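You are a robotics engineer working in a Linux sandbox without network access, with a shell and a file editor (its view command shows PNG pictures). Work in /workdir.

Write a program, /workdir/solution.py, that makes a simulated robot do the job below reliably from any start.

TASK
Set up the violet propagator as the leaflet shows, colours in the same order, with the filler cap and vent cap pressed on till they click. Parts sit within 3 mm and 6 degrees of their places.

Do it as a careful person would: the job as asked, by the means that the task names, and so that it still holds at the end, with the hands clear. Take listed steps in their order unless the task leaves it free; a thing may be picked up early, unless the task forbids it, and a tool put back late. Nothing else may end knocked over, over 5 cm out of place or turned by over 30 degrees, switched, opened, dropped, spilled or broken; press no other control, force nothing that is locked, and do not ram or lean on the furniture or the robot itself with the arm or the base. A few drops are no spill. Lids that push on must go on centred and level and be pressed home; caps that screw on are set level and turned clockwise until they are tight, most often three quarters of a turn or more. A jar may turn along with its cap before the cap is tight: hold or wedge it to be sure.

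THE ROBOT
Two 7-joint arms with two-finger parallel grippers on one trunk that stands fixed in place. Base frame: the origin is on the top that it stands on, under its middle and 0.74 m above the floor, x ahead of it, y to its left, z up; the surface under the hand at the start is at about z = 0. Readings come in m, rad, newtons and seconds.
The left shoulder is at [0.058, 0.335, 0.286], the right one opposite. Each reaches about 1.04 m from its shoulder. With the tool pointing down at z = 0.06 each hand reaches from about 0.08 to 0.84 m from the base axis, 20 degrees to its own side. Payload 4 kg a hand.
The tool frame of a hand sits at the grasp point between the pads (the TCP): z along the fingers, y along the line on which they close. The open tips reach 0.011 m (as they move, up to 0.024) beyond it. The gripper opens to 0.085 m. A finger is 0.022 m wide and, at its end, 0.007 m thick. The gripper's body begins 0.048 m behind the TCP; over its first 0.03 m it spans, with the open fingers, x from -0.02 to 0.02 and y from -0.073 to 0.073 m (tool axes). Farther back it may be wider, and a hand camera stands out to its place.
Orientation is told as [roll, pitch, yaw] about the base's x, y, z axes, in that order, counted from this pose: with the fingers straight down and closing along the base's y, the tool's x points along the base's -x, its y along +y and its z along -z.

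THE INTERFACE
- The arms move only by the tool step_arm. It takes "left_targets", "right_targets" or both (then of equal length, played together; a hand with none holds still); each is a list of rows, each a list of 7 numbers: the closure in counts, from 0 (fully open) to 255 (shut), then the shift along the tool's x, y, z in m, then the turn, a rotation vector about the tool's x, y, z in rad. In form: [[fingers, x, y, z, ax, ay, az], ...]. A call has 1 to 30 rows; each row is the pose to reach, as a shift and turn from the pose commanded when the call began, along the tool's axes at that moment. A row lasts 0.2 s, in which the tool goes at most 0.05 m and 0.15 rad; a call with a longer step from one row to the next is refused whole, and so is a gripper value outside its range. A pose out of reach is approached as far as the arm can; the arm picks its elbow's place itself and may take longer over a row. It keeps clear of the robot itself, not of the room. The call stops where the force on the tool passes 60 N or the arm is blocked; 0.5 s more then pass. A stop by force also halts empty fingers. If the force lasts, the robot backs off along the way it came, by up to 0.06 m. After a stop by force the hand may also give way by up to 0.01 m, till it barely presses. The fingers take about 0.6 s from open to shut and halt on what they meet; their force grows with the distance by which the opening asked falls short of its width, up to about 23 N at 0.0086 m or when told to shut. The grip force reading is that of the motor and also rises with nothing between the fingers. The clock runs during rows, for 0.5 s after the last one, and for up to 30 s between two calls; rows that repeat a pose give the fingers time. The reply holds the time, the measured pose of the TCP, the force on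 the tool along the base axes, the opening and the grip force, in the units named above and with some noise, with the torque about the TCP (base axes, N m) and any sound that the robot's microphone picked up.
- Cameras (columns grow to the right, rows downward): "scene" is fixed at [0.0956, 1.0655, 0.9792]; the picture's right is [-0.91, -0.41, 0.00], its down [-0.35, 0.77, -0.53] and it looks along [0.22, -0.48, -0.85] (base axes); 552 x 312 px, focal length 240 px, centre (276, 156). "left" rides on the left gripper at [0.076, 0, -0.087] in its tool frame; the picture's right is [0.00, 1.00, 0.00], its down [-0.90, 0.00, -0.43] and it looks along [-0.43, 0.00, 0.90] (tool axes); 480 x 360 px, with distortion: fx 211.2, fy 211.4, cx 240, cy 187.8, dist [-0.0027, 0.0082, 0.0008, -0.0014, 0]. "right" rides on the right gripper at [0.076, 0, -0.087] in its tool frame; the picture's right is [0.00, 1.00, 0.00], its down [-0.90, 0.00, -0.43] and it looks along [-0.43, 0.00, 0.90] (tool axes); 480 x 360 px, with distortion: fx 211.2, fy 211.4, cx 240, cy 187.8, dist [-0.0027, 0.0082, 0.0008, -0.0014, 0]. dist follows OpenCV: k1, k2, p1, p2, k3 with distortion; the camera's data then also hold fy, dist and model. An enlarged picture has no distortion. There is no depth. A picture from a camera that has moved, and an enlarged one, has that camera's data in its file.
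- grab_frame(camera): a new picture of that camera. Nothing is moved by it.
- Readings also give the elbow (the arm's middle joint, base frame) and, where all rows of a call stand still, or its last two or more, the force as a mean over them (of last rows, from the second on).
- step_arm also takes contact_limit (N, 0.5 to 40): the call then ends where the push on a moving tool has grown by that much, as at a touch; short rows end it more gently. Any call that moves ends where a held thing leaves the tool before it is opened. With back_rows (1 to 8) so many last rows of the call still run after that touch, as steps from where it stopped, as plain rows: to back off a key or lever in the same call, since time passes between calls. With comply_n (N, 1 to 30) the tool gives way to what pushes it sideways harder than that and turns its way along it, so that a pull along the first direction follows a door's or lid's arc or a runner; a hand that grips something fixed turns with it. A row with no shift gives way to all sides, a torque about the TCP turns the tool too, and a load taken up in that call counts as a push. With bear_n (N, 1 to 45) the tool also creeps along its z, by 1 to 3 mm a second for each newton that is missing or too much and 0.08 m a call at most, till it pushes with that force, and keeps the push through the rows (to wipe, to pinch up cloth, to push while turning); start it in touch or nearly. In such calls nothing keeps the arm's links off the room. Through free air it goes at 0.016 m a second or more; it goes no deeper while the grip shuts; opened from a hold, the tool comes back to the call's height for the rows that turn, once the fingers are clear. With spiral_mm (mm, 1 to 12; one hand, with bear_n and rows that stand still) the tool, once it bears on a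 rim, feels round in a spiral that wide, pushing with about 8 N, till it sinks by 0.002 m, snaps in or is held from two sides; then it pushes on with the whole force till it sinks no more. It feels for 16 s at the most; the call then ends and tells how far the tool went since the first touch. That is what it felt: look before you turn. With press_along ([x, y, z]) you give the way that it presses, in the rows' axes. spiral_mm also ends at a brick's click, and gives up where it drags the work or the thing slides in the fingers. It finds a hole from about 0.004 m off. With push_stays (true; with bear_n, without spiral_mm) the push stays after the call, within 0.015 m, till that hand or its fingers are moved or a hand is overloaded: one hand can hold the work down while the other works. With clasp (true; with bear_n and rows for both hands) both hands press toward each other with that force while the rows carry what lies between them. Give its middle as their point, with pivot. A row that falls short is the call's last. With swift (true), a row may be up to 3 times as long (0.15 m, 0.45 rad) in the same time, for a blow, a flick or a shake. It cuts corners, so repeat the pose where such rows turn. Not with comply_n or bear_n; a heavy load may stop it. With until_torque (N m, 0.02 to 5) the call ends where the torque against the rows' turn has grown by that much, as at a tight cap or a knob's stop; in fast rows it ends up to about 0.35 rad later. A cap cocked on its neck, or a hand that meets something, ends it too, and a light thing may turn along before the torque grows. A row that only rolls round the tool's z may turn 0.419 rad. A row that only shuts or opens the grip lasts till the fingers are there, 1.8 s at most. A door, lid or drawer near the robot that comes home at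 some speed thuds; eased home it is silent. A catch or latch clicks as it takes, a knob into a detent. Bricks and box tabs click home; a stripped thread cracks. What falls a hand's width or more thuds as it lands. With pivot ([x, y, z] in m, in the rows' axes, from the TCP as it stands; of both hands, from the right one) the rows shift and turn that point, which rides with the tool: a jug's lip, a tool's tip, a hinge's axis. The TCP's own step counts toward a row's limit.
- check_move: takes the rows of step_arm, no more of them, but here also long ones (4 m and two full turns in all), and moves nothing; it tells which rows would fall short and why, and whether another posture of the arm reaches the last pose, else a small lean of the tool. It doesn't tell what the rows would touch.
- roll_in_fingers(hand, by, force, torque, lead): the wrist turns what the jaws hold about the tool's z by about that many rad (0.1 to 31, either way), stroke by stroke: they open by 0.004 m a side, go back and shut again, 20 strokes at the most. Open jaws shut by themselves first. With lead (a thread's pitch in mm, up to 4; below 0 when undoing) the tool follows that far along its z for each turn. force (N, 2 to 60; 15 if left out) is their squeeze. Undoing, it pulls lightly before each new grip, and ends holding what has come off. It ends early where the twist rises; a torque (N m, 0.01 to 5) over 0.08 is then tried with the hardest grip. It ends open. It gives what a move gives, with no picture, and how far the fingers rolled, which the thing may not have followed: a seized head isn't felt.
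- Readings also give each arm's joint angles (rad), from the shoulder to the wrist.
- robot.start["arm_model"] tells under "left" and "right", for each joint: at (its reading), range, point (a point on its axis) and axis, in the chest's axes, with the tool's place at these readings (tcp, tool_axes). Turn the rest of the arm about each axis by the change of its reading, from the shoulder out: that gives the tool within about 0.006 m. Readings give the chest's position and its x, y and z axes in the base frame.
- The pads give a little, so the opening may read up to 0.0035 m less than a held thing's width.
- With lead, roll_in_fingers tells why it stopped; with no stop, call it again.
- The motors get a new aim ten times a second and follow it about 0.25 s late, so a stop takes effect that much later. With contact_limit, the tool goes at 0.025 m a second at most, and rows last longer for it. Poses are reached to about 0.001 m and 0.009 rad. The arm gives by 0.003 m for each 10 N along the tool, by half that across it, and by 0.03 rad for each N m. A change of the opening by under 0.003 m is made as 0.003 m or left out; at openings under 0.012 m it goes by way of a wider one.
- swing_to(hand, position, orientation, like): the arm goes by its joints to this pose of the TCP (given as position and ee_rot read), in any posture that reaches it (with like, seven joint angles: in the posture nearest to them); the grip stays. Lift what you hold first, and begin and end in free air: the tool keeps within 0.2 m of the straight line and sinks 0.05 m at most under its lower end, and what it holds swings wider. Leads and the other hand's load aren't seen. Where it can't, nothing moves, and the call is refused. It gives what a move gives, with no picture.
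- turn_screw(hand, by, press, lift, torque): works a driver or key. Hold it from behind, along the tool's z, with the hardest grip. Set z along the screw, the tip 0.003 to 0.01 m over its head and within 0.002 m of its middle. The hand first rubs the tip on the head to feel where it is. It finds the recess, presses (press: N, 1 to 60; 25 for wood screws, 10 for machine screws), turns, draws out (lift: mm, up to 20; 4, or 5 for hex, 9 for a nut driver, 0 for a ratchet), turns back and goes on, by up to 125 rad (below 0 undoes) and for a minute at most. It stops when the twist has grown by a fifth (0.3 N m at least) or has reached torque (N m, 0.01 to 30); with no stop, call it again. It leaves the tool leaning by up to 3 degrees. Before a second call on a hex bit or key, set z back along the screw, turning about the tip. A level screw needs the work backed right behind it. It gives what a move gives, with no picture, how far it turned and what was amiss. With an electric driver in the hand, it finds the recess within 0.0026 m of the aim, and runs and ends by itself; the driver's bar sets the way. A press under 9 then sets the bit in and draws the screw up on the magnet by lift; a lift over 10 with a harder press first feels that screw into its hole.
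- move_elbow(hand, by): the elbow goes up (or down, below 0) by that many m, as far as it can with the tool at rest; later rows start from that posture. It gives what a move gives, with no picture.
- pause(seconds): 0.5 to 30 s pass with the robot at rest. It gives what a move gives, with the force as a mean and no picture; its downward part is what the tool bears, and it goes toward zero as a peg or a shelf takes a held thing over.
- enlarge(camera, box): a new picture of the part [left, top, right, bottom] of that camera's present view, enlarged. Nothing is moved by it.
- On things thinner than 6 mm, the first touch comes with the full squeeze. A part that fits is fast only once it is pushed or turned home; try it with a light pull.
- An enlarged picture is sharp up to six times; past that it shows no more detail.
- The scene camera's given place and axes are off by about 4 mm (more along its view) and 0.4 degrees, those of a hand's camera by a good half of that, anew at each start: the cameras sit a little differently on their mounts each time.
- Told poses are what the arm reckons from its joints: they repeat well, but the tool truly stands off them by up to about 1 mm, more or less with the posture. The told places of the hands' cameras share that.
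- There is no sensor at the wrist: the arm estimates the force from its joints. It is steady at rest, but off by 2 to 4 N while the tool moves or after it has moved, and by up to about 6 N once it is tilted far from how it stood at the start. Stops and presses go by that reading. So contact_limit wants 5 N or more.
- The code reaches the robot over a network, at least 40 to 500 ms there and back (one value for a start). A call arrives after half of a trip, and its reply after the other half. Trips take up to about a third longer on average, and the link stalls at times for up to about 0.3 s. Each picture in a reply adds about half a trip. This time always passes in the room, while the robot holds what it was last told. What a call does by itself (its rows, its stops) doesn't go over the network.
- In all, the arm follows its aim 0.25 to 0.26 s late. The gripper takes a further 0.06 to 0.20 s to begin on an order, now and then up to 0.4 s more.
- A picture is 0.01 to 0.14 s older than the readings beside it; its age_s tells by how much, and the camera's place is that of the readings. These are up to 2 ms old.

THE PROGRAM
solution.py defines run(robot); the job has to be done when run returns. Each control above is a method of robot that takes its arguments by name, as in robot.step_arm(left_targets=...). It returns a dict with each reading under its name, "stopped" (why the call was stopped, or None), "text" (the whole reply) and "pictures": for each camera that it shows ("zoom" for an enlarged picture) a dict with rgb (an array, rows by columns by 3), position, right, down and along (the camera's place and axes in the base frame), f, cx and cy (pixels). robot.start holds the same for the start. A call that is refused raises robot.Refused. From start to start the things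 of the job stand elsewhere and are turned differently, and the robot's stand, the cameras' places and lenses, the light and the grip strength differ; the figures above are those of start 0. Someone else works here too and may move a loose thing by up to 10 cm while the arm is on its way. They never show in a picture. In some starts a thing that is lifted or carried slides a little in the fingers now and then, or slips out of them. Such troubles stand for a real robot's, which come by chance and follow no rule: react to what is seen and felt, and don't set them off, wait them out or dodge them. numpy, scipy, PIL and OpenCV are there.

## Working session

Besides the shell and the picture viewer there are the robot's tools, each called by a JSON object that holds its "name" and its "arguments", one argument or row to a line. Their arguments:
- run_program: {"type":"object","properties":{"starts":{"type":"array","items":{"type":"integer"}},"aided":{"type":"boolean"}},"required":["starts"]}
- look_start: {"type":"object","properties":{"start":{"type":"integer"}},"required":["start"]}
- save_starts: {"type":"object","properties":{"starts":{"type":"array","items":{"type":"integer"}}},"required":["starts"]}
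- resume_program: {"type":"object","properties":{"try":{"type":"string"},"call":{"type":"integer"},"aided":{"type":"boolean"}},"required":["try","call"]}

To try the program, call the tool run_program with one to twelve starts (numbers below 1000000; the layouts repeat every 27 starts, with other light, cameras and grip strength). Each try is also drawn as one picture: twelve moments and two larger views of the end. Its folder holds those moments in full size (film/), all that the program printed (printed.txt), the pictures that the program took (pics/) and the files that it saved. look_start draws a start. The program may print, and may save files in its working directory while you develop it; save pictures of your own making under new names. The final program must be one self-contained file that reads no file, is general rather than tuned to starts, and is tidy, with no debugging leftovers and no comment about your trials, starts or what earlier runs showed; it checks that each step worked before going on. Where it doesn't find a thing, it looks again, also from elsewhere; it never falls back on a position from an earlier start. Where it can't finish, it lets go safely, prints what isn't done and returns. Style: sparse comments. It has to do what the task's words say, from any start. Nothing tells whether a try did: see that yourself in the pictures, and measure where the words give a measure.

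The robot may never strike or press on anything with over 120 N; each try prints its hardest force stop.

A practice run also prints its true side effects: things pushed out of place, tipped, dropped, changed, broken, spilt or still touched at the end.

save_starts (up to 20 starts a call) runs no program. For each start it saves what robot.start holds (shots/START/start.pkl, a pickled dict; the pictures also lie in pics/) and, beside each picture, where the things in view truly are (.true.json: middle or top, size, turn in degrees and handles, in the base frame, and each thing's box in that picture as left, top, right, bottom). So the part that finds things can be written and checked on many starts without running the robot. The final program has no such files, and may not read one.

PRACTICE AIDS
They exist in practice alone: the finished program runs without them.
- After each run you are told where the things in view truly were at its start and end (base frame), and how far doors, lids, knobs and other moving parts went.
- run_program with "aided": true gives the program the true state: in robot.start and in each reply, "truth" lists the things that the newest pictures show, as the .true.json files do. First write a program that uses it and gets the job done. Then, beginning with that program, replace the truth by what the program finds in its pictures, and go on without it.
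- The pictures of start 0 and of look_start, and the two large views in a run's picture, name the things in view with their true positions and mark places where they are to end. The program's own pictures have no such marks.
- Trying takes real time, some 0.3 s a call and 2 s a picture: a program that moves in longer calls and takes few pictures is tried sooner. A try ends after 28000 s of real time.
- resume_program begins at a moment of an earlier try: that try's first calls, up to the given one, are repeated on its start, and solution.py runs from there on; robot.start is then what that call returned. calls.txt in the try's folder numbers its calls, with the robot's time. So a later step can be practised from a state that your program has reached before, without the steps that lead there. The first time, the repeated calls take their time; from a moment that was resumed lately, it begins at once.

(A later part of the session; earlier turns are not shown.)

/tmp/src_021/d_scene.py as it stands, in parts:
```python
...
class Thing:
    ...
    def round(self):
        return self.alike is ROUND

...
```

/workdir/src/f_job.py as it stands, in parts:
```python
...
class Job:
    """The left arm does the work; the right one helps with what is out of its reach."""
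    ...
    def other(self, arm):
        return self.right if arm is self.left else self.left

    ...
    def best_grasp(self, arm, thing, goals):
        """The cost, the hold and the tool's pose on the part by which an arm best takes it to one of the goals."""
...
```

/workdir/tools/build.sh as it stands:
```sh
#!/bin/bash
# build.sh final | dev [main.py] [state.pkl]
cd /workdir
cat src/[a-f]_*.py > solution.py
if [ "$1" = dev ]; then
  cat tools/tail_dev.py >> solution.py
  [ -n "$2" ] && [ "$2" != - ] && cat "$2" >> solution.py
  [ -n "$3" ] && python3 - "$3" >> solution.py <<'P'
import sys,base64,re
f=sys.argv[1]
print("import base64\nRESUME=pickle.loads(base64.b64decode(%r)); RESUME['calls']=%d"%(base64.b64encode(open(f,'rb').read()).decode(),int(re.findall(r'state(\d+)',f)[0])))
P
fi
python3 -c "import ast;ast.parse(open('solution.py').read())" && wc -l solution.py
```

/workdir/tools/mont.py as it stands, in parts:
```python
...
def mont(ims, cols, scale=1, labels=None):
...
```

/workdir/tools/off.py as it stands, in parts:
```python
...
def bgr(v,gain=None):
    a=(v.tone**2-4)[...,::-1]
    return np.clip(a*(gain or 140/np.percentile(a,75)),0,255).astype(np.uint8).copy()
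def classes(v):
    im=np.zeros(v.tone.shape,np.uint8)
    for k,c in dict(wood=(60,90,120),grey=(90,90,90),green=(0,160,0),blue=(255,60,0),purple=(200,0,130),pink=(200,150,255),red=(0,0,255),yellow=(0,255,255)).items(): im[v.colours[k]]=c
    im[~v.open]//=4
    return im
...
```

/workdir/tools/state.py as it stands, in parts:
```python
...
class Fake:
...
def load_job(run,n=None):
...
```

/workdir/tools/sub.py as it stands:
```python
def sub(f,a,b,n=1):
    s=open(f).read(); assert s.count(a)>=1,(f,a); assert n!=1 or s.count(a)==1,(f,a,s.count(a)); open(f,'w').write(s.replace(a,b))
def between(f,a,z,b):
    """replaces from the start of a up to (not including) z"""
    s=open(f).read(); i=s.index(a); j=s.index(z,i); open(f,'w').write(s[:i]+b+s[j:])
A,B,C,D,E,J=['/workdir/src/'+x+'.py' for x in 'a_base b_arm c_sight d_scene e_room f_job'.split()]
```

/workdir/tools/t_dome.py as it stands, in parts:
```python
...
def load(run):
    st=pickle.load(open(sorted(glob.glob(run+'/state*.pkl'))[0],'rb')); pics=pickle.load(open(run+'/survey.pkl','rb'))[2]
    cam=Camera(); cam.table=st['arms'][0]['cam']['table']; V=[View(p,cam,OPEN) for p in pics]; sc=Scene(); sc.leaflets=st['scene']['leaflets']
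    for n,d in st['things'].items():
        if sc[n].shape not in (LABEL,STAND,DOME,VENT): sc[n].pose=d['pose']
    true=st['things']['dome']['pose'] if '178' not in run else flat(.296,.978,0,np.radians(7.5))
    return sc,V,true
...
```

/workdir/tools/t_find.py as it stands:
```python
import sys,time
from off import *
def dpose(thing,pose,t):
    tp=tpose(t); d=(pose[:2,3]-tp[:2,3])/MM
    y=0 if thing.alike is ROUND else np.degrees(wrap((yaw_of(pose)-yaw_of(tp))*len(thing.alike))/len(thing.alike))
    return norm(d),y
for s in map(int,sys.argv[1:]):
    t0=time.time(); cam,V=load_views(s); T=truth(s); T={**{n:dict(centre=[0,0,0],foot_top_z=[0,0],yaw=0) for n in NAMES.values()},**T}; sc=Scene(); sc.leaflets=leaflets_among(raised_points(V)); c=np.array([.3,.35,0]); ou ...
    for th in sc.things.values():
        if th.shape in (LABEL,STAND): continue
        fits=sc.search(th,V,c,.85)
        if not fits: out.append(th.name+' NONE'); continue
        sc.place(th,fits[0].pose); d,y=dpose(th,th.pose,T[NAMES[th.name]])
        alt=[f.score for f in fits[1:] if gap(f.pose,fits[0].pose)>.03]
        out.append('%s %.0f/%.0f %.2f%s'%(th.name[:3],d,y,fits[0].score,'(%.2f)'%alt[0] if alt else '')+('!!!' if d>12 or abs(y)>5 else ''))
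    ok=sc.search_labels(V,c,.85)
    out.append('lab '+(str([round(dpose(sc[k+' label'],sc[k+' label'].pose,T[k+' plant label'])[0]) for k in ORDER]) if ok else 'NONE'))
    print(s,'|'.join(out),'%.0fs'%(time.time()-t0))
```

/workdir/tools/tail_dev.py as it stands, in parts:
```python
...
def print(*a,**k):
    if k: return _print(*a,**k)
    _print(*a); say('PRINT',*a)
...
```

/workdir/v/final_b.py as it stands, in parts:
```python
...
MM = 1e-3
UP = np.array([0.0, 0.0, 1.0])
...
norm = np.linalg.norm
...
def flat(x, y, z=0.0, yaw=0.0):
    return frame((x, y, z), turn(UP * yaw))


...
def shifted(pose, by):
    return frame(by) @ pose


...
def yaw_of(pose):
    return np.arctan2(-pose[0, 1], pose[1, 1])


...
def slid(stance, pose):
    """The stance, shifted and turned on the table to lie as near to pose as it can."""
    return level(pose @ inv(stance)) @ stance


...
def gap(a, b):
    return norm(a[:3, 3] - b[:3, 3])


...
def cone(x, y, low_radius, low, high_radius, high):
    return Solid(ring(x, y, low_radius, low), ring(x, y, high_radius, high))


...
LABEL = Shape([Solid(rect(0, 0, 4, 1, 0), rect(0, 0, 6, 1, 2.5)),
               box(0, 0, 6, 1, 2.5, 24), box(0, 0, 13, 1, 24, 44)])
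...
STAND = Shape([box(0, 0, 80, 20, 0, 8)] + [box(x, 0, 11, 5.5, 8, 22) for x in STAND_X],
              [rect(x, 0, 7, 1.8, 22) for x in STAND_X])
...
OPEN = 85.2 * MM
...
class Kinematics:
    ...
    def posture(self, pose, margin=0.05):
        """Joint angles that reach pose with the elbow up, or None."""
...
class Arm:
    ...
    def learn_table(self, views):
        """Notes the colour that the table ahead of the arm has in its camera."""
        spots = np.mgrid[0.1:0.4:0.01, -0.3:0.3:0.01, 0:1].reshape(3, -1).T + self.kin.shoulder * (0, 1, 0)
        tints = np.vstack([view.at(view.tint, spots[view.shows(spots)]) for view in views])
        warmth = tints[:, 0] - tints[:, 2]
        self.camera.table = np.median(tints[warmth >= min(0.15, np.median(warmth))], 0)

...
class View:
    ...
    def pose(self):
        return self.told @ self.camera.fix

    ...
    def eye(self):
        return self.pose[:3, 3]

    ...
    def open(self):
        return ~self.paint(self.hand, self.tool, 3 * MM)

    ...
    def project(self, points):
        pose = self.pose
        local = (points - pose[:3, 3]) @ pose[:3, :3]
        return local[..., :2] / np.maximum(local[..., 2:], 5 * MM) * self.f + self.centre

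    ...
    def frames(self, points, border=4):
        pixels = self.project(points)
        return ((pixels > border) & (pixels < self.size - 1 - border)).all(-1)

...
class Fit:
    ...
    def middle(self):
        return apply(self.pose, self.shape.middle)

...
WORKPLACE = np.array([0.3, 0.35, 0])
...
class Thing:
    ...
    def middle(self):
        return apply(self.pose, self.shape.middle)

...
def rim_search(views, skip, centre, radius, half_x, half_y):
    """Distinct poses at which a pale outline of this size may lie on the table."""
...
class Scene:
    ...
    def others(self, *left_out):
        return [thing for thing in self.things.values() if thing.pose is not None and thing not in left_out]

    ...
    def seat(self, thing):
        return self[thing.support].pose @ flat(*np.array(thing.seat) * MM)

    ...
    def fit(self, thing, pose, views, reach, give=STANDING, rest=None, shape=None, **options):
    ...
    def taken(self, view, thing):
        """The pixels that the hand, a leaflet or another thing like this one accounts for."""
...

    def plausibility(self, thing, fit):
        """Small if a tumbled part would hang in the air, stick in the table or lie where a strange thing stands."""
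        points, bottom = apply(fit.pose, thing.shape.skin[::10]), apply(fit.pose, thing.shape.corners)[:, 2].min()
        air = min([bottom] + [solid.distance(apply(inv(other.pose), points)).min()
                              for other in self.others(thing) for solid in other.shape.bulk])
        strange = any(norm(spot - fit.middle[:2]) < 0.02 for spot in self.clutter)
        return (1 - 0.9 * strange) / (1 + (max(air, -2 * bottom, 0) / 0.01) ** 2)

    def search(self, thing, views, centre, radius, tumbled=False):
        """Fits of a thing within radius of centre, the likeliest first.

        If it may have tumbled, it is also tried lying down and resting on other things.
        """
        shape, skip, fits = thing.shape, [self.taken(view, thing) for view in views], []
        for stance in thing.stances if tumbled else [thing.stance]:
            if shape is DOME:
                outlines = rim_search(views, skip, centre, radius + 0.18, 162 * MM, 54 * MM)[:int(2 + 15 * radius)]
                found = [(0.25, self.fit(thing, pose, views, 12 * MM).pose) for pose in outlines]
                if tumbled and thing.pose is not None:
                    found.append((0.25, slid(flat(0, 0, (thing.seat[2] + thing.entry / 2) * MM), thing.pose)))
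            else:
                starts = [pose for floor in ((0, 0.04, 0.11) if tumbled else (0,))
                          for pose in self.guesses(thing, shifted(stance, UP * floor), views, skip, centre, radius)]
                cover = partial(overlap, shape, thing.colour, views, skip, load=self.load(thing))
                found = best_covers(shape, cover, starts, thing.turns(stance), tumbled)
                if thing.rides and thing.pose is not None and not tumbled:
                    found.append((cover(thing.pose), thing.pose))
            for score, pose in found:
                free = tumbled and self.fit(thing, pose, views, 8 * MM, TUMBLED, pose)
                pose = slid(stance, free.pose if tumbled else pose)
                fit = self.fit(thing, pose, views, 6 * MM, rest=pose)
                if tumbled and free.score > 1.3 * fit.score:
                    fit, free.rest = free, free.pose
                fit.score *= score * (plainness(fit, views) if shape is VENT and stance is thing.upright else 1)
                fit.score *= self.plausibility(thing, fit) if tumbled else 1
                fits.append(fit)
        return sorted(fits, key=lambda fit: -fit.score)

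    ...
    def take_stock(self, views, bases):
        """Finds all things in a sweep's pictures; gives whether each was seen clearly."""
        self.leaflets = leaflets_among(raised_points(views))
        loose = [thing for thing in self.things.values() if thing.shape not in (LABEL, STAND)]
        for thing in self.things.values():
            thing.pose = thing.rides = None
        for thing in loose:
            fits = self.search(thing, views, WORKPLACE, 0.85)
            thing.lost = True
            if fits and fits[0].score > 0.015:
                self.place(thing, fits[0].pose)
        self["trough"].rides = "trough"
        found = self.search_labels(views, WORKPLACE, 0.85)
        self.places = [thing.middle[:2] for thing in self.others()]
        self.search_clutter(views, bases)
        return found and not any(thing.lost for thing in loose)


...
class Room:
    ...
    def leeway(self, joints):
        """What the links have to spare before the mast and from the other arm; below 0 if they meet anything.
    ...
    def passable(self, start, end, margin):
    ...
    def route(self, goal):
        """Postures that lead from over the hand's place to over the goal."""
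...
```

```bash
cd /workdir/tools; cat > t_dome2.py <<'P'
from t_dome import *
ims=[]
for run in sys.argv[1:]:
    sc,V,true=load(run); th=sc['dome']; skip=[sc.taken(v,th) for v in V]
    cell=3*MM; count=110; centre=true[:3,3]
    axis = np.arange(-count, count + 1) * cell
    grid = np.stack([*np.meshgrid(axis + centre[0], axis + centre[1]), np.full((len(axis),) * 2, cell / 2)], -1)
    total, weight = np.zeros((2, len(axis), len(axis)), np.float32); col=np.zeros((len(axis),len(axis),3),np.float32)
    for view, hidden in zip(V, skip):
        pixels = view.project(grid).astype(np.float32)
        pale = cv2.remap(view.tint[..., 2] - view.tint[..., 0] * 0.8, pixels, None, cv2.INTER_LINEAR)
        ridge = cv2.morphologyEx(cv2.GaussianBlur(pale, (0, 0), 0.8), cv2.MORPH_TOPHAT, np.ones((7, 7)))
        shown = cv2.erode(cv2.remap(1 - hidden.astype(np.float32), pixels, None, cv2.INTER_NEAREST), np.ones((5, 5)))
        shown /= norm(grid - view.eye, axis=2) ** 3
        total += np.minimum(ridge, 0.15) * shown; weight += shown
        col+=cv2.remap(bgr(view).astype(np.float32),pixels,None,cv2.INTER_LINEAR)*shown[...,None]
    r=total/(weight+1e-6)
    ims+=[cv2.resize(np.clip(col/(weight[...,None]+1e-6),0,255).astype(np.uint8),None,fx=1.6,fy=1.6),cv2.resize(cv2.cvtColor(np.clip(r*2000,0,255).astype(np.uint8),cv2.COLOR_GRAY2BGR),None,fx=1.6,fy=1.6)]
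cv2.imwrite('/workdir/v/f.png',mont(ims,4,1))
P
python3 t_dome2.py ../runs/041_start178 ../runs/029_start151 ../runs/036_start165 ../runs/041_start180
```

```text
(no output)
```

View /workdir/v/f.png

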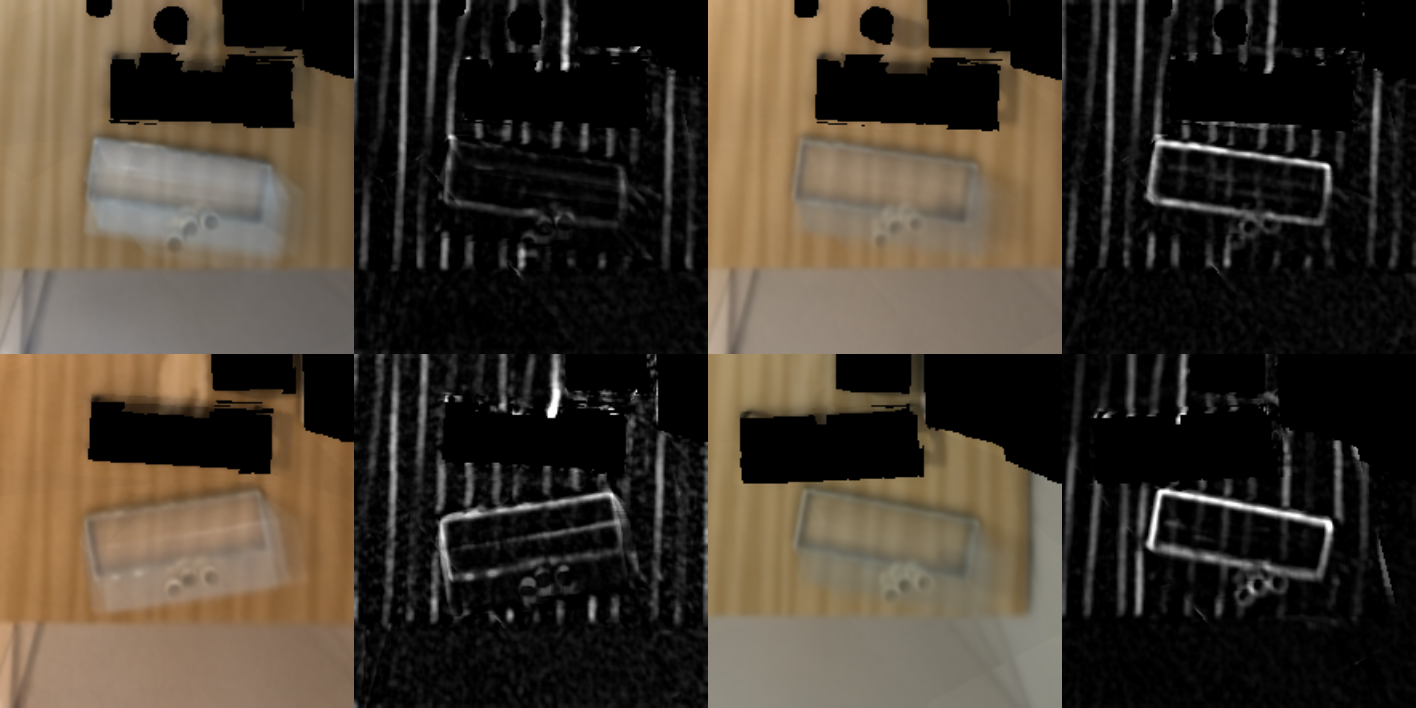

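```bash
cd /workdir/tools; cat > t_dome3.py <<'P'
from t_dome import *
def rim2(views, skip, centre, radius, half_x, half_y, mode):
    cell = 3 * MM
    count = int(radius / cell)
    axis = np.arange(-count, count + 1) * cell
    grid = np.stack([*np.meshgrid(axis + centre[0], axis + centre[1]), np.full((len(axis),) * 2, cell / 2)], -1)
    T=np.zeros((3, len(axis), len(axis)), np.float32); weight=np.zeros((len(axis), len(axis)), np.float32)
    for view, hidden in zip(views, skip):
        pixels = view.project(grid).astype(np.float32)
        pale = cv2.GaussianBlur(cv2.remap(view.tint[..., 2] - view.tint[..., 0] * 0.8, pixels, None, cv2.INTER_LINEAR),(0,0),.8)
        r0 = cv2.morphologyEx(pale, cv2.MORPH_TOPHAT, np.ones((7, 7)))
        r1 = pale-cv2.erode(pale,np.ones((7,7)))
        shown = cv2.erode(cv2.remap(1 - hidden.astype(np.float32), pixels, None, cv2.INTER_NEAREST), np.ones((5, 5)))
        shown /= norm(grid - view.eye, axis=2) ** 3
        for k,r in enumerate((r0,r1,.65*r0+.35*r1)): T[k]+=np.minimum(r,.15)*shown
        weight += shown
    for total in T:
        ridge = total / (weight + 1e-6)
        ridge -= cv2.blur(ridge, (9, 9)) * (weight > 0)
        a, b, found = round(half_x / cell), round(half_y / cell), []
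        for degrees in range(0, 180, 2):
            rotation = cv2.getRotationMatrix2D((count, count), degrees, 1)
            turned = cv2.warpAffine(ridge, rotation, ridge.shape)
            long = cv2.dilate(cv2.blur(turned, (a, 1)), np.ones((3, 1)))
            short = cv2.dilate(cv2.blur(turned, (1, 2 * b)), np.ones((1, 3)))
            long,short=np.log(np.maximum(long,0)+.002),np.log(np.maximum(short,0)+.002)
            score = sum(np.roll(long, (j * b, i * a // 2), (0, 1)) for i in (-1, 1) for j in (-1, 1))+sum(np.roll(short, i * a, 1) for i in (-1, 1))
            for _ in range(3):
                _, best, _, where = cv2.minMaxLoc(score)
                cv2.circle(score, where, 12, -99, -1)
                x, y = (cv2.invertAffineTransform(rotation) @ (*where, 1) - count) * cell + centre[:2]
                found.append((best, flat(x, y, 0, np.radians(degrees))))
        yield sorted(found,key=lambda e:-e[0])
for run in sys.argv[1:]:
    try: sc,V,true=load(run)
    except Exception as e: continue
    th=sc['dome']; skip=[sc.taken(v,th) for v in V]; near=lambda p:min(gap(p,o.pose) for o in sc.others(th)); o=[]
    for found in rim2(V,skip,WORKPLACE,1.03,.162,.054,0):
        t=[(s,gap(p,true)) for s,p in found if gap(p,true)<.04][:1] or [(-99,0)]
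        f=max(s for s,p in found if gap(p,true)>.06); g=max([s for s,p in found if gap(p,true)>.06 and near(p)<.42] or [-99])
        o.append('%5.1f %5.1f %2.0fmm'%(t[0][0]-f,t[0][0]-g,t[0][1]/MM))
    print(run[-3:],' | '.join(o),'near %.2f'%near(true),flush=True)
P
R=($(for d in ../runs/029* ../runs/03[2-8]* ../runs/041*; do [ -f $d/survey.pkl ] && echo $d; done)); n=${#R[@]}; time (OMP_NUM_THREADS=1 python3 t_dome3.py ${R[@]:0:n/2} > /tmp/a.txt & OMP_NUM_THREADS=1 python3 t_dome3.py ${R[@]:n/2} > /tmp/b.txt; wait); cat /tmp/a.txt /tmp/b.txt
```

```text
147   3.1   3.1 11mm |   2.8   2.8  9mm |   4.0   4.0  9mm near 0.17
148   3.0   3.0 10mm |   2.3   2.3  7mm |   3.3   3.3  7mm near 0.19
149   3.9   3.9 14mm |   0.6   1.6  9mm |   3.1   3.6 11mm near 0.16
150   4.4   4.4  5mm |   2.4   2.4  5mm |   3.9   3.9  5mm near 0.20
151   3.8   3.8 12mm |   2.4   2.4  9mm |   3.2   4.5  8mm near 0.18
152   3.1   3.1  8mm |   2.1   2.1  4mm |   3.4   3.4  6mm near 0.20
153   4.5   4.5 13mm |   2.0   2.5  9mm |   3.5   4.6  9mm near 0.21
154   6.3   6.7 11mm |   2.0   2.0 11mm |   4.3   5.8 10mm near 0.23
155   3.6   3.6 12mm |   2.0   2.0  8mm |   2.8   3.8 10mm near 0.15
156   3.4   3.4  5mm |   1.4   1.4  3mm |   2.8   2.8  5mm near 0.21
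162   3.8   3.8  5mm |   1.3   1.3  3mm |   3.9   3.9  4mm near 0.22
163   3.7   4.2  8mm |   2.0   2.0  4mm |   4.6   4.6  6mm near 0.20
164   4.7   4.7 16mm |   2.9   2.9 10mm |   3.8   3.8 12mm near 0.23
165   3.0   3.5  7mm |   0.1   0.1  5mm |   1.2   2.4  4mm near 0.19
167   4.1   4.1  4mm |   2.0   2.1  7mm |   3.6   4.5  6mm near 0.18
168   3.5   3.5  7mm |   2.2   2.8  3mm |   1.9   1.9  4mm near 0.20
169   2.2   2.2 11mm |   1.4   1.7  8mm |   1.8   2.4 10mm near 0.40
170   3.6   3.6  6mm |   0.7   0.7  4mm |   2.3   2.9  5mm near 0.20
171   0.9   0.9 18mm |   0.0   0.0 11mm |   0.6   0.9 16mm near 0.24
166   4.7   4.7 10mm |   2.2   2.2  6mm |   3.8   3.8  8mm near 0.18
172  -0.7  -0.5 12mm |  -0.8  -0.8  7mm |  -0.8   0.3  7mm near 0.16
173   3.5   3.5 15mm |   2.9   2.9  9mm |   3.9   4.1 11mm near 0.22
174   2.9   2.9  9mm |   1.6   1.6  8mm |   2.2   2.2  9mm near 0.17
176  -0.7  -0.7 17mm |  -0.4   0.8 13mm |   0.1   1.0 15mm near 0.16
178  -2.8  -2.8 15mm |   1.1   1.1  8mm |   1.7   2.5 10mm near 0.18
179   4.2   4.2  6mm |   3.3   3.3  4mm |   4.4   4.4  4mm near 0.20
180   5.0   5.0  7mm |   2.6   2.6  2mm |   4.1   5.1  4mm near 0.21
real	0m31.286s
user	0m59.963s
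sys	0m1.065s
```

```bash
cd /workdir; python3 - <<'P'
exec(open('/workdir/tools/sub.py').read())
sub(D,"np.full((len(axis),) * 2, cell / 2)], -1)","np.full((len(axis),) * 2, 5 * MM)], -1)")
sub(D,"""        ridge = cv2.morphologyEx(cv2.GaussianBlur(pale, (0, 0), 0.8), cv2.MORPH_TOPHAT, np.ones((7, 7)))
""","""        pale = cv2.GaussianBlur(pale, (0, 0), 0.8)
        # The rim shows as a pale line or, where the glass shines, as the border of a pale patch.
        around = cv2.erode(pale, np.ones((7, 7)))
        ridge = pale - 0.65 * cv2.dilate(around, np.ones((7, 7))) - 0.35 * around
""")
sub(D,"""                outlines = rim_search(views, skip, centre, radius + 0.18, 162 * MM, 54 * MM)[:int(2 + 15 * radius)]
                found = [(0.25, self.fit(thing, pose, views, 12 * MM).pose) for pose in outlines]
                if tumbled and thing.pose is not None:
                    found.append((0.25, slid(flat(0, 0, (thing.seat[2] + thing.entry / 2) * MM), thing.pose)))
""","""                found = self.glass_guesses(thing, views, skip, centre, radius, tumbled)
""")
sub(D,"""    def plausibility(self, thing, fit):""",'''    def glass_guesses(self, thing, views, skip, centre, radius, tumbled):
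        """Poses of the dome, on the table or askew on the trough, rated by how near the other parts they lie."""
        outlines = rim_search(views, skip, centre, radius + 0.18, 162 * MM, 54 * MM)[:int(2 + 15 * radius)]
        poses = [self.fit(thing, pose, views, 12 * MM).pose for pose in outlines]
        if tumbled and thing.pose is not None:
            poses.append(slid(flat(0, 0, (thing.seat[2] + thing.entry / 2) * MM), thing.pose))
        places = [WORKPLACE[:2]] + self.places + [other.middle[:2] for other in self.others(thing)]
        return [(0.3 / (1 + (cdist([pose[:2, 3]], places).min() / 0.45) ** 4), pose) for pose in poses]

    def plausibility(self, thing, fit):''')
sub(D,"self.places = [thing.middle[:2] for thing in self.others()]","self.places = [thing.middle[:2] for thing in self.others(self[\"dome\"])]")
P
cd tools; R=(../runs/041_start178 ../runs/038_start172 ../runs/041_start176 ../runs/037_start171 ../runs/037_start169 ../runs/036_start165 ../runs/029_start151 ../runs/038_start174 ../runs/033_start164 ../runs/029_start150 ../runs/036_start168 ../runs/029_start149 ../runs/032_start156 ../runs/037_start170); n=${#R[@]}; time (OMP_NUM_THREADS=1 python3 t_dome.py ${R[@]:0:n/2} > /tmp/a.txt 2>&1 & OMP_NUM_THREADS=1 python3 t_dome.py ${R[@]:n/2} > /tmp/b.txt 2>&1; wait); cat /tmp/a.txt /tmp/b.txt | cut -c1-150
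```

```text
041_start178 true 0.076 from truth 0.63 rank [(0, 6)] near 0.18 | false ['0.008 0.17', '0.007 0.16', '0.007 0.44'] 12s
038_start172 true 0.083 from truth 0.64 rank [(1, 7)] near 0.16 | false ['0.012 0.52', '0.009 0.58', '0.009 0.45'] 10s
041_start176 true 0.076 from truth 0.66 rank [(0, 10)] near 0.16 | false ['0.010 0.58', '0.010 0.28', '0.006 0.34'] 10s
037_start171 true 0.077 from truth 0.65 rank [(0, 11), (12, 36)] near 0.24 | false ['0.009 0.60', '0.009 0.29', '0.005 0.34'] 12s
037_start169 true 0.036 from truth 0.59 rank [(0, 8)] near 0.40 | false ['0.010 0.37', '0.009 0.44', '0.007 0.03'] 12s
036_start165 true 0.053 from truth 0.57 rank [(0, 3)] near 0.19 | false ['0.008 0.49', '0.007 0.58', '0.005 0.52'] 9s
029_start151 true 0.047 from truth 0.54 rank [(0, 6)] near 0.18 | false ['0.007 0.16', '0.005 0.53', '0.005 0.19'] 12s
038_start174 true 0.054 from truth 0.57 rank [(0, 6)] near 0.17 | false ['0.019 0.19', '0.009 0.16', '0.007 0.18'] 9s
033_start164 true 0.056 from truth 0.58 rank [(0, 8)] near 0.23 | false ['0.011 0.27', '0.010 0.37', '0.008 0.47'] 12s
029_start150 true 0.078 from truth 0.64 rank [(0, 5)] near 0.20 | false ['0.019 0.40', '0.014 0.44', '0.010 0.48'] 14s
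036_start168 true 0.097 from truth 0.68 rank [(0, 3)] near 0.20 | false ['0.019 0.39', '0.012 0.20', '0.009 0.41'] 12s
029_start149 true 0.098 from truth 0.69 rank [(0, 7)] near 0.16 | false ['0.010 0.20', '0.010 0.28', '0.008 0.58'] 11s
032_start156 true 0.103 from truth 0.71 rank [(0, 5), (5, 39)] near 0.21 | false ['0.026 0.50', '0.013 0.43', '0.012 0.39'] 13s
037_start170 true 0.097 from truth 0.69 rank [(0, 5)] near 0.20 | false ['0.011 0.37', '0.011 0.22', '0.010 0.47'] 12s
real	1m23.199s
user	2m36.275s
sys	0m2.226s
```

```bash
cd /workdir; python3 - <<'P'
exec(open('/workdir/tools/sub.py').read())
sub(D,"places = [WORKPLACE[:2]] + self.places","places = [centre[:2]] + self.places")
P
tools/build.sh final; awk 'length>120' solution.py | wc -l; cp solution.py v/final_c.py; grep -nE "open\(|pickle|\.save|imwrite|truth|print\(" solution.py | grep -v "def open\|open_to\|open_places"; cd tools; python3 t_dome.py ../runs/041_start178 | cut -c1-120; python3 t_find.py 16 | cut -c1-220
```

```text
1995 solution.py
0
1959:                print(f"Trying again: {trouble}.")
1985:        print(f"Not in place: {', '.join(left)}." if left else "The propagator is set up.")
041_start178 true 0.076 from truth 0.63 rank [(0, 6)] near 0.18 | false ['0.008 0.17', '0.007 0.16', '0.007 0.44'] 13s
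16 tro 2/-1 0.58(0.04)|hol 1/0 0.43(0.00)|pin 0/0 0.14(0.03)|blu 1/0 0.38(0.01)|yel 1/0 0.13(0.00)|pur 2/0 0.43|fil 0/0 0.59(0.03)|dom 2/-1 0.11(0.01)|ven 1/0 0.42(0.00)|lab [1, 1, 2, 3] 36s
```

{"name": "run_program", "arguments": {
  "starts": [184,185,186,187,205]
}}

```text
start 184: the program ran to its end; ended at 802 s after 380 calls; force stops 0; side effects: none; picture: runs/042_start184/film.png
truly, at the start (base frame, m): water trough middle [0.375, 0.585, 0.024], turned -88.0 degrees; pot holder middle [0.315, 0.858, 0.034], turned -1.0 degrees; pink pot middle [0.108, 0.617, 0.037], turned 137.0 degrees; pink plant label middle [0.518, 0.323, 0.03], turned -110.0 degrees; blue pot middle [0.243, 0.578, 0.037], turned -20.0 degrees; blue plant label middle [0.546, 0.398, 0.03], turned -110.0 degrees; yellow pot middle [0.206, 0.213, 0.037], turned 12.0 degrees; yellow plant label middle [0.504, 0.286, 0.03], turned -110.0 degrees; purple pot middle [0.146, 0.495, 0.037], turned 126.0 degrees; purple plant label middle [0.531, 0.361, 0.03], turned -110.0 degrees; clear dome middle [0.265, 1.011, 0.048], turned -173.0 degrees; filler cap middle [0.204, 0.738, 0.008], turned 158.0 degrees; vent cap middle [0.271, 0.442, 0.007], turned -164.0 degrees; hanger hook middle [0.345, 0.065, 0.071], turned -90.0 degrees; hook block middle [0.345, 0.065, 0.01], turned -90.0 degrees; perch ring middle [0.31, -0.095, 0.006], turned -90.0 degrees
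truly, at the end (base frame, m): water trough middle [0.374, 0.585, 0.024], turned -88.0 degrees; pot holder middle [0.374, 0.584, 0.038], turned -88.0 degrees; pink pot middle [0.386, 0.702, 0.048], turned 105.0 degrees; pink plant label middle [0.335, 0.702, 0.066], turned -88.0 degrees; blue pot middle [0.387, 0.632, 0.048], turned -52.0 degrees; blue plant label middle [0.336, 0.631, 0.066], turned -88.0 degrees; yellow pot middle [0.39, 0.537, 0.048], turned -31.0 degrees; yellow plant label middle [0.338, 0.534, 0.066], turned -88.0 degrees; purple pot middle [0.393, 0.467, 0.048], turned 25.0 degrees; purple plant label middle [0.342, 0.465, 0.066], turned -89.0 degrees; clear dome middle [0.374, 0.584, 0.088], turned -88.0 degrees; filler cap middle [0.34, 0.583, 0.052], turned 173.0 degrees; vent cap middle [0.374, 0.584, 0.134], turned 49.0 degrees; nectar dish middle [0.3, -0.32, 0.048], turned -90.0 degrees
Trying again: the holder has moved while it was measured.
Trying again: no hand can get at the pink pot.
The propagator is set up.

start 185: the program ran to its end; ended at 683 s after 349 calls; force stops 0; side effects: none; picture: runs/042_start185/film.png
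truly, at the start (base frame, m): water trough middle [0.345, 0.547, 0.024], turned -89.0 degrees; pot holder middle [0.362, 0.842, 0.034], turned -7.0 degrees; pink pot middle [0.184, 0.501, 0.037], turned 156.0 degrees; pink plant label middle [0.332, 0.259, 0.03], turned -75.0 degrees; blue pot middle [0.196, 0.396, 0.037], turned -101.0 degrees; blue plant label middle [0.312, 0.336, 0.03], turned -75.0 degrees; yellow pot middle [0.179, 0.291, 0.037], turned -13.0 degrees; yellow plant label middle [0.342, 0.22, 0.03], turned -75.0 degrees; purple pot middle [0.308, 0.094, 0.037], turned 16.0 degrees; purple plant label middle [0.321, 0.297, 0.03], turned -75.0 degrees; clear dome middle [0.373, 1.005, 0.048], turned 4.0 degrees; filler cap middle [0.087, 0.516, 0.008], turned -21.0 degrees; vent cap middle [0.096, 0.635, 0.007], turned 35.0 degrees; hanger hook middle [0.295, 0.015, 0.071], turned -90.0 degrees; hook block middle [0.295, 0.015, 0.01], turned -90.0 degrees; ant moat middle [0.185, 0.015, 0.013], turned -90.0 degrees
truly, at the end (base frame, m): water trough middle [0.345, 0.547, 0.024], turned -89.0 degrees; pot holder middle [0.346, 0.547, 0.038], turned -89.0 degrees; pink pot middle [0.357, 0.665, 0.048], turned 160.0 degrees; pink plant label middle [0.308, 0.664, 0.066], turned 91.0 degrees; blue pot middle [0.359, 0.595, 0.048], turned -47.0 degrees; blue plant label middle [0.31, 0.594, 0.066], turned -88.0 degrees; yellow pot middle [0.361, 0.499, 0.048], turned -40.0 degrees; yellow plant label middle [0.31, 0.496, 0.066], turned -88.0 degrees; purple pot middle [0.364, 0.43, 0.048], turned 66.0 degrees; purple plant label middle [0.314, 0.428, 0.066], turned 92.0 degrees; clear dome middle [0.345, 0.547, 0.088], turned -89.0 degrees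; filler cap middle [0.312, 0.546, 0.052], turned -91.0 degrees; vent cap middle [0.345, 0.547, 0.134], turned -15.0 degrees; feeder leaflet middle [0.514, -0.29, 0.133], turned -90.0 degrees; nectar dish middle [0.25, -0.37, 0.048], turned -90.0 degrees
Trying again: no hand can get at the vent cap.
The propagator is set up.

start 186: the program ran to its end; ended at 676 s after 348 calls; force stops 0; side effects: none; picture: runs/042_start186/film.png
truly, at the start (base frame, m): water trough middle [0.347, 0.552, 0.024], turned -87.0 degrees; pot holder middle [0.219, 0.807, 0.034], turned -176.0 degrees; pink pot middle [0.232, 0.329, 0.037], turned 11.0 degrees; pink plant label middle [0.311, 0.242, 0.03], turned -95.0 degrees; blue pot middle [0.045, 0.235, 0.037], turned 3.0 degrees; blue plant label middle [0.318, 0.322, 0.03], turned -95.0 degrees; yellow pot middle [0.192, 0.202, 0.037], turned 101.0 degrees; yellow plant label middle [0.307, 0.202, 0.03], turned -95.0 degrees; purple pot middle [0.434, 0.25, 0.037], turned 164.0 degrees; purple plant label middle [0.313, 0.282, 0.03], turned -95.0 degrees; clear dome middle [0.174, 1.007, 0.048], turned -27.0 degrees; filler cap middle [0.111, 0.644, 0.008], turned -5.0 degrees; vent cap middle [0.188, 0.526, 0.007], turned 25.0 degrees; hanger hook middle [0.295, 0.015, 0.071], turned -90.0 degrees; hook block middle [0.295, 0.015, 0.01], turned -90.0 degrees; propagator leaflet middle [0.531, 0.55, 0.133], turned -90.0 degrees
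truly, at the end (base frame, m): water trough middle [0.347, 0.552, 0.024], turned -87.0 degrees; pot holder middle [0.348, 0.553, 0.038], turned -87.0 degrees; pink pot middle [0.355, 0.671, 0.048], turned 59.0 degrees; pink plant label middle [0.305, 0.668, 0.066], turned -87.0 degrees; blue pot middle [0.36, 0.601, 0.048], turned -1.0 degrees; blue plant label middle [0.31, 0.6, 0.066], turned -87.0 degrees; yellow pot middle [0.365, 0.506, 0.048], turned 77.0 degrees; yellow plant label middle [0.316, 0.501, 0.066], turned 93.0 degrees; purple pot middle [0.37, 0.436, 0.048], turned 177.0 degrees; purple plant label middle [0.319, 0.433, 0.066], turned -87.0 degrees; clear dome middle [0.348, 0.551, 0.088], turned -87.0 degrees; filler cap middle [0.314, 0.551, 0.052], turned 0.0 degrees; vent cap middle [0.348, 0.551, 0.134], turned -11.0 degrees; feeder leaflet middle [0.514, -0.29, 0.133], turned -90.0 degrees; nectar dish middle [0.25, -0.37, 0.048], turned -90.0 degrees
The propagator is set up.

start 187: the program ran to its end; ended at 650 s after 344 calls; force stops 0; side effects: none; picture: runs/042_start187/film.png
truly, at the start (base frame, m): water trough middle [0.441, 0.349, 0.024], turned -94.0 degrees; pot holder middle [0.162, 0.505, 0.034], turned -179.0 degrees; pink pot middle [0.207, 0.341, 0.037], turned -11.0 degrees; pink plant label middle [0.478, 0.034, 0.03], turned -106.0 degrees; blue pot middle [0.425, -0.087, 0.037], turned -33.0 degrees; blue plant label middle [0.5, 0.111, 0.03], turned -106.0 degrees; yellow pot middle [0.259, 0.101, 0.037], turned 34.0 degrees; yellow plant label middle [0.468, -0.004, 0.03], turned -106.0 degrees; purple pot middle [0.224, -0.016, 0.037], turned 90.0 degrees; purple plant label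 middle [0.488, 0.073, 0.03], turned -106.0 degrees; clear dome middle [0.333, 0.774, 0.048], turned -162.0 degrees; filler cap middle [0.192, 0.19, 0.008], turned -119.0 degrees; vent cap middle [0.321, 0.212, 0.007], turned 59.0 degrees; label stand middle [0.483, 0.054, 0.011], turned -106.0 degrees; hanger hook middle [0.395, -0.185, 0.071], turned -90.0 degrees; hook block middle [0.395, -0.185, 0.01], turned -90.0 degrees
truly, at the end (base frame, m): water trough middle [0.441, 0.349, 0.024], turned -94.0 degrees; pot holder middle [0.441, 0.35, 0.038], turned -94.0 degrees; pink pot middle [0.462, 0.467, 0.048], turned 107.0 degrees; pink plant label middle [0.413, 0.47, 0.066], turned -94.0 degrees; blue pot middle [0.458, 0.396, 0.048], turned 22.0 degrees; blue plant label middle [0.407, 0.402, 0.066], turned -94.0 degrees; yellow pot middle [0.452, 0.3, 0.048], turned 75.0 degrees; yellow plant label middle [0.402, 0.305, 0.066], turned -94.0 degrees; purple pot middle [0.447, 0.23, 0.048], turned 136.0 degrees; purple plant label middle [0.396, 0.235, 0.066], turned -94.0 degrees; clear dome middle [0.441, 0.349, 0.088], turned -94.0 degrees; filler cap middle [0.407, 0.352, 0.052], turned -73.0 degrees; vent cap middle [0.441, 0.349, 0.134], turned -107.0 degrees; hanger hook middle [0.395, -0.185, 0.071], turned -90.0 degrees
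The propagator is set up.

start 205: the program ran to its end; ended at 813 s after 373 calls; force stops 0; side effects: none; picture: runs/042_start205/film.png
truly, at the start (base frame, m): water trough middle [0.447, 0.552, 0.024], turned -92.0 degrees; pot holder middle [0.33, 0.799, 0.034], turned 2.0 degrees; pink pot middle [0.285, 0.689, 0.037], turned 131.0 degrees; pink plant label middle [0.469, 0.202, 0.03], turned -119.0 degrees; blue pot middle [0.308, 0.321, 0.037], turned -146.0 degrees; blue plant label middle [0.507, 0.272, 0.03], turned -119.0 degrees; yellow pot middle [0.306, 0.432, 0.037], turned -79.0 degrees; yellow plant label middle [0.449, 0.167, 0.03], turned -119.0 degrees; purple pot middle [0.583, 0.199, 0.037], turned 162.0 degrees; purple plant label middle [0.487, 0.238, 0.03], turned -119.0 degrees; clear dome middle [0.296, 0.978, 0.048], turned 8.0 degrees; filler cap middle [0.15, 0.653, 0.008], turned 10.0 degrees; vent cap middle [0.204, 0.477, 0.007], turned 75.0 degrees; hanger hook middle [0.395, 0.015, 0.071], turned -90.0 degrees; hook block middle [0.395, 0.015, 0.01], turned -90.0 degrees; ant moat middle [0.285, 0.015, 0.013], turned -90.0 degrees
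truly, at the end (base frame, m): water trough middle [0.447, 0.552, 0.024], turned -92.0 degrees; pot holder middle [0.448, 0.552, 0.038], turned -93.0 degrees; pink pot middle [0.467, 0.669, 0.048], turned 115.0 degrees; pink plant label middle [0.417, 0.671, 0.066], turned -93.0 degrees; blue pot middle [0.464, 0.599, 0.048], turned -18.0 degrees; blue plant label middle [0.414, 0.602, 0.066], turned -92.0 degrees; yellow pot middle [0.46, 0.502, 0.048], turned -112.0 degrees; yellow plant label middle [0.409, 0.506, 0.066], turned -93.0 degrees; purple pot middle [0.457, 0.433, 0.048], turned -176.0 degrees; purple plant label middle [0.406, 0.435, 0.066], turned -92.0 degrees; clear dome middle [0.447, 0.552, 0.088], turned -93.0 degrees; filler cap middle [0.414, 0.553, 0.052], turned -22.0 degrees; vent cap middle [0.447, 0.552, 0.134], turned 121.0 degrees; nectar dish middle [0.35, -0.37, 0.048], turned -90.0 degrees
Trying again: the blue pot is not where it was.
Trying again: no hand can get at the vent cap.
The propagator is set up.
```

```bash
cd /workdir/tools; ls ../runs/038_start174/state3*; cat > t_p3.py <<'P'
from state import *
import time
job=load_job('038_start174',int(sys.argv[1])); thing=job.scene['vent cap']; arm=job.left
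print('now',arm.joints.round(2),arm.pose[:3,3].round(3),'w',arm.width)
room=job.room(arm,thing)
for a in job.arms:
    t=time.time(); cost,hold,grasp=job.best_grasp(a,thing,[(0,job.scene.seat(thing))]); print(a.name,cost,'%.1fs'%(time.time()-t))
    if cost==np.inf: continue
    goal=shifted(thing.pose@grasp,UP*.06); r=job.room(a,thing); print(' yaw %.0f pitch %.0f'%(np.degrees(yaw_of(goal)),np.degrees(np.arcsin(goal[2,0]))))
    for name,p in (('start',a.pose),('goal',goal)):
        for rise in (0,.03,.06,.1,.16,.24):
            j=a.kin.posture(shifted(p,UP*rise),.02)
            print('  ',name,rise,None if j is None else (j.round(2),[r.passable(j,j,m) for m in (15,8,4)],round(r.leeway(j),3)))
    t=time.time()
    try: print(r.route(goal))
    except NoWay as e: print(e)
    print('%.1fs'%(time.time()-t))
P
python3 t_p3.py 347
```

```text
../runs/038_start174/state307.pkl
../runs/038_start174/state318.pkl
../runs/038_start174/state329.pkl
../runs/038_start174/state347.pkl
../runs/038_start174/state356.pkl
../runs/038_start174/state366.pkl
../runs/038_start174/state379.pkl
../runs/038_start174/state392.pkl
now [ 0.78  0.31 -0.03  1.93  0.    0.9  -0.03] [0.319 0.06  0.183] w 0.0396
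left inf 0.6s
right inf 0.8s
```

View /workdir/runs/042_start184/film.png

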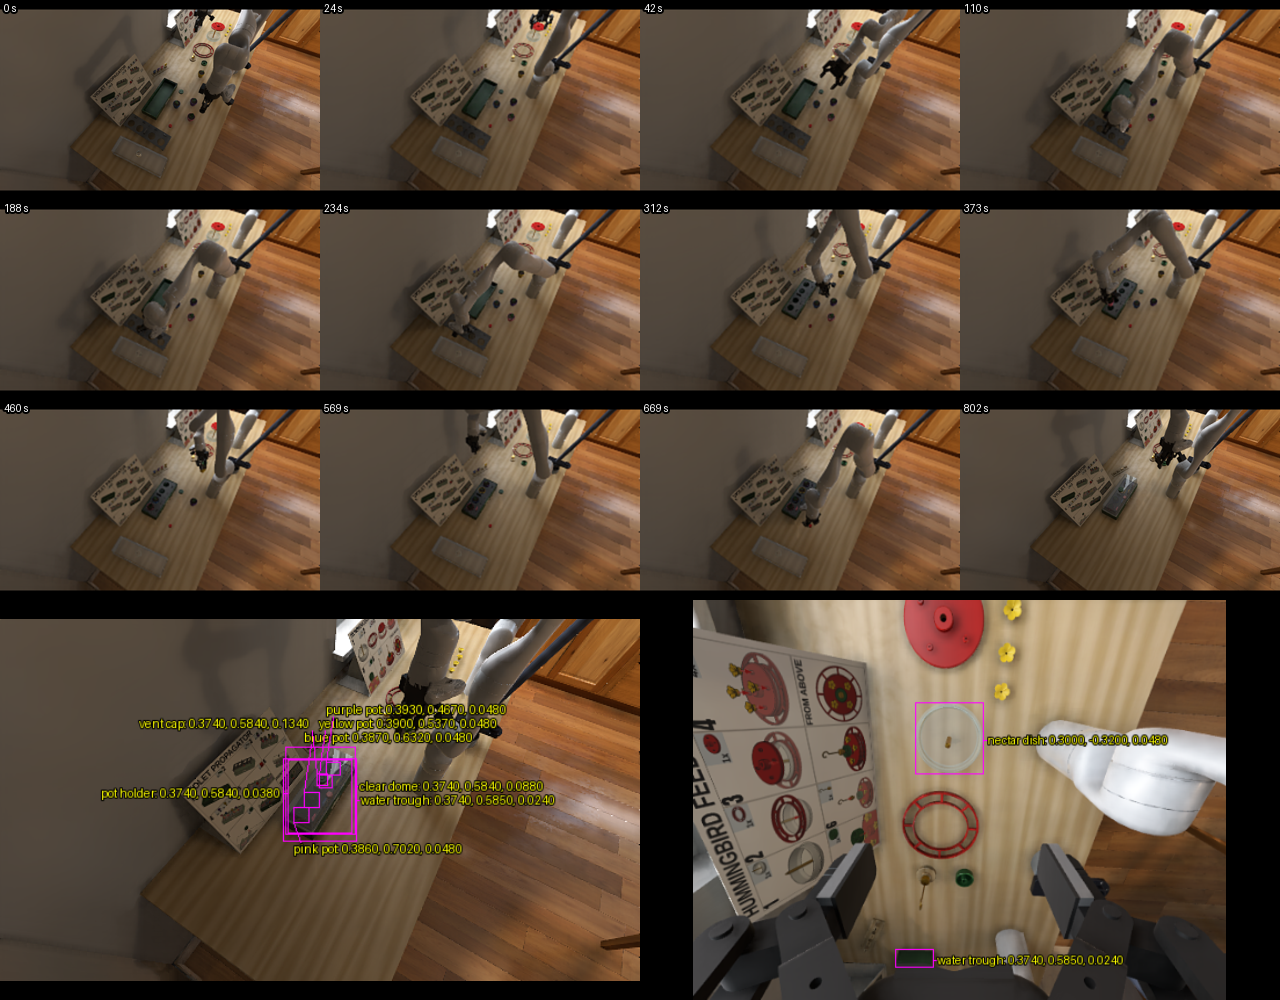

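```bash
cd /workdir/tools; ls ../runs/042_start184/pics | head -8 | tr '\n' ' '; cat ../runs/042_start184/pics/$(ls ../runs/042_start184/pics | grep zoom.json | head -1) | tr -d ' \n' | cut -c1-400; echo; cat > t_p4.py <<'P'
from state import *
import json
from PIL import Image
def pics(run,n):
    out=[]
    for f in sorted(glob.glob(run+'/pics/*_zoom.json'))[:n]:
        d=json.load(open(f)); d['rgb']=np.array(Image.open(f[:-4]+'png').convert('RGB')); out.append(d)
    return out
if __name__=='__main__':
  for run in sys.argv[1:]:
    s=int(run.split('start')[-1]); job=Job(Fake(pickle.load(open(f'/workdir/shots/{s%27}/start.pkl','rb'))))
    P=[p for p in pics(run,12) if p['position'][2]>.3][:11]; V=[View(p,job.left.camera,OPEN) for p in P]; job.left.learn_table(V)
    ok=job.scene.take_stock(V,[cone(*arm.kin.shoulder[:2] / MM, 55, 0, 55, 340) for arm in job.arms])
    print(s,len(V),ok,[(t.name,(t.pose[:3,3]/MM).round().astype(int).tolist()) for t in job.scene.others() if t.shape not in (LABEL,STAND)])
    print(' clutter',[(c/MM).round().astype(int).tolist() for c in job.scene.clutter if c[1]>.15][:30])
P
python3 - <<'P'
from state import *
j=load_job('038_start174',347); print('174 vent',(j.scene['vent cap'].pose[:3,3]/MM).round(1))
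j.scene['vent cap'].pose=slid(np.eye(4),j.scene['vent cap'].pose); print(j.best_grasp(j.left,j.scene['vent cap'],[(0,j.scene.seat(j.scene['vent cap']))])[0])
P
(OMP_NUM_THREADS=1 python3 t_p4.py ../runs/042_start184 & OMP_NUM_THREADS=1 python3 t_p4.py ../runs/042_start185; wait) 2>&1 | cut -c1-600
```

```text
000_left.json 000_left.png 000_right.json 000_right.png 000_scene.json 000_scene.png 012_zoom.json 012_zoom.png {"position":[0.2613,0.0072,0.4512],"right":[-0.8492,-0.5281,0.0027],"down":[-0.4864,0.7841,0.3854],"along":[-0.2056,0.326,-0.9227],"f":210.9,"cx":238.9,"cy":187.1,"age_s":0.049}

174 vent [262.1 219.7  -6.7]
2.79924360383256
185 11 True [('trough', [347, 545, -3]), ('holder', [365, 841, -3]), ('pink pot', [187, 496, -3]), ('blue pot', [198, 391, -2]), ('yellow pot', [181, 287, -2]), ('purple pot', [308, 91, -1]), ('filler cap', [89, 512, -3]), ('dome', [378, 1000, -1]), ('vent cap', [101, 635, -5])]
 clutter []
184 11 True [('trough', [374, 580, 4]), ('holder', [315, 852, 0]), ('pink pot', [145, 491, 7]), ('blue pot', [242, 573, 6]), ('yellow pot', [205, 210, 8]), ('purple pot', [147, 490, 6]), ('filler cap', [204, 731, 3]), ('dome', [263, 1001, -1]), ('vent cap', [269, 439, 3])]
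 clutter []
```

```bash
cd /workdir/tools; cat > t_p5.py <<'P'
from t_p4 import *
run='../runs/042_start184'; job=Job(Fake(pickle.load(open(f'/workdir/shots/22/start.pkl','rb'))))
P=[p for p in pics(run,12) if p['position'][2]>.3][:11]; V=[View(p,job.left.camera,OPEN) for p in P]; job.left.learn_table(V); sc=job.scene
sc['trough'].pose=flat(.375,.585,0,np.radians(-88)); sc['holder'].pose=flat(.315,.858,0,0)
print('table',job.left.camera.table)
for n in ('pink pot','purple pot'):
    print(n,[((f.pose[:3,3]/MM).round().astype(int).tolist(),'%.2f sup %.2f col %.2f'%(f.score,f.support,f.share)) for f in sc.search(sc[n],V,WORKPLACE,.85)])
ims=[]
for v in V:
    pts=np.array([[.108,.617,.04],[.146,.495,.04]])
    if v.frames(pts).all() and len(ims)<8:
        u=v.project(pts).mean(0).astype(int); x,y=np.clip(u-(55,55),0,v.size-110)
        ims+=[cv2.resize(im[y:y+110,x:x+110],None,fx=3,fy=3,interpolation=cv2.INTER_NEAREST) for im in (bgr(v),classes(v))]
cv2.imwrite('/workdir/v/f.png',mont(ims,4,1))
P
python3 t_p5.py
```

```text
table [4.755496  4.6090064 4.3249693]
pink pot [([145, 491, 7], '0.02 sup 0.76 col 0.16'), ([669, -401, -1], '0.01 sup 0.47 col 0.21'), ([721, -344, 1], '0.00 sup 0.47 col 0.12')]
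purple pot [([145, 491, 7], '0.10 sup 0.76 col 0.62'), ([544, 335, -1], '0.00 sup 0.23 col 0.03'), ([226, 70, -1], '0.00 sup 0.41 col 0.00')]
```

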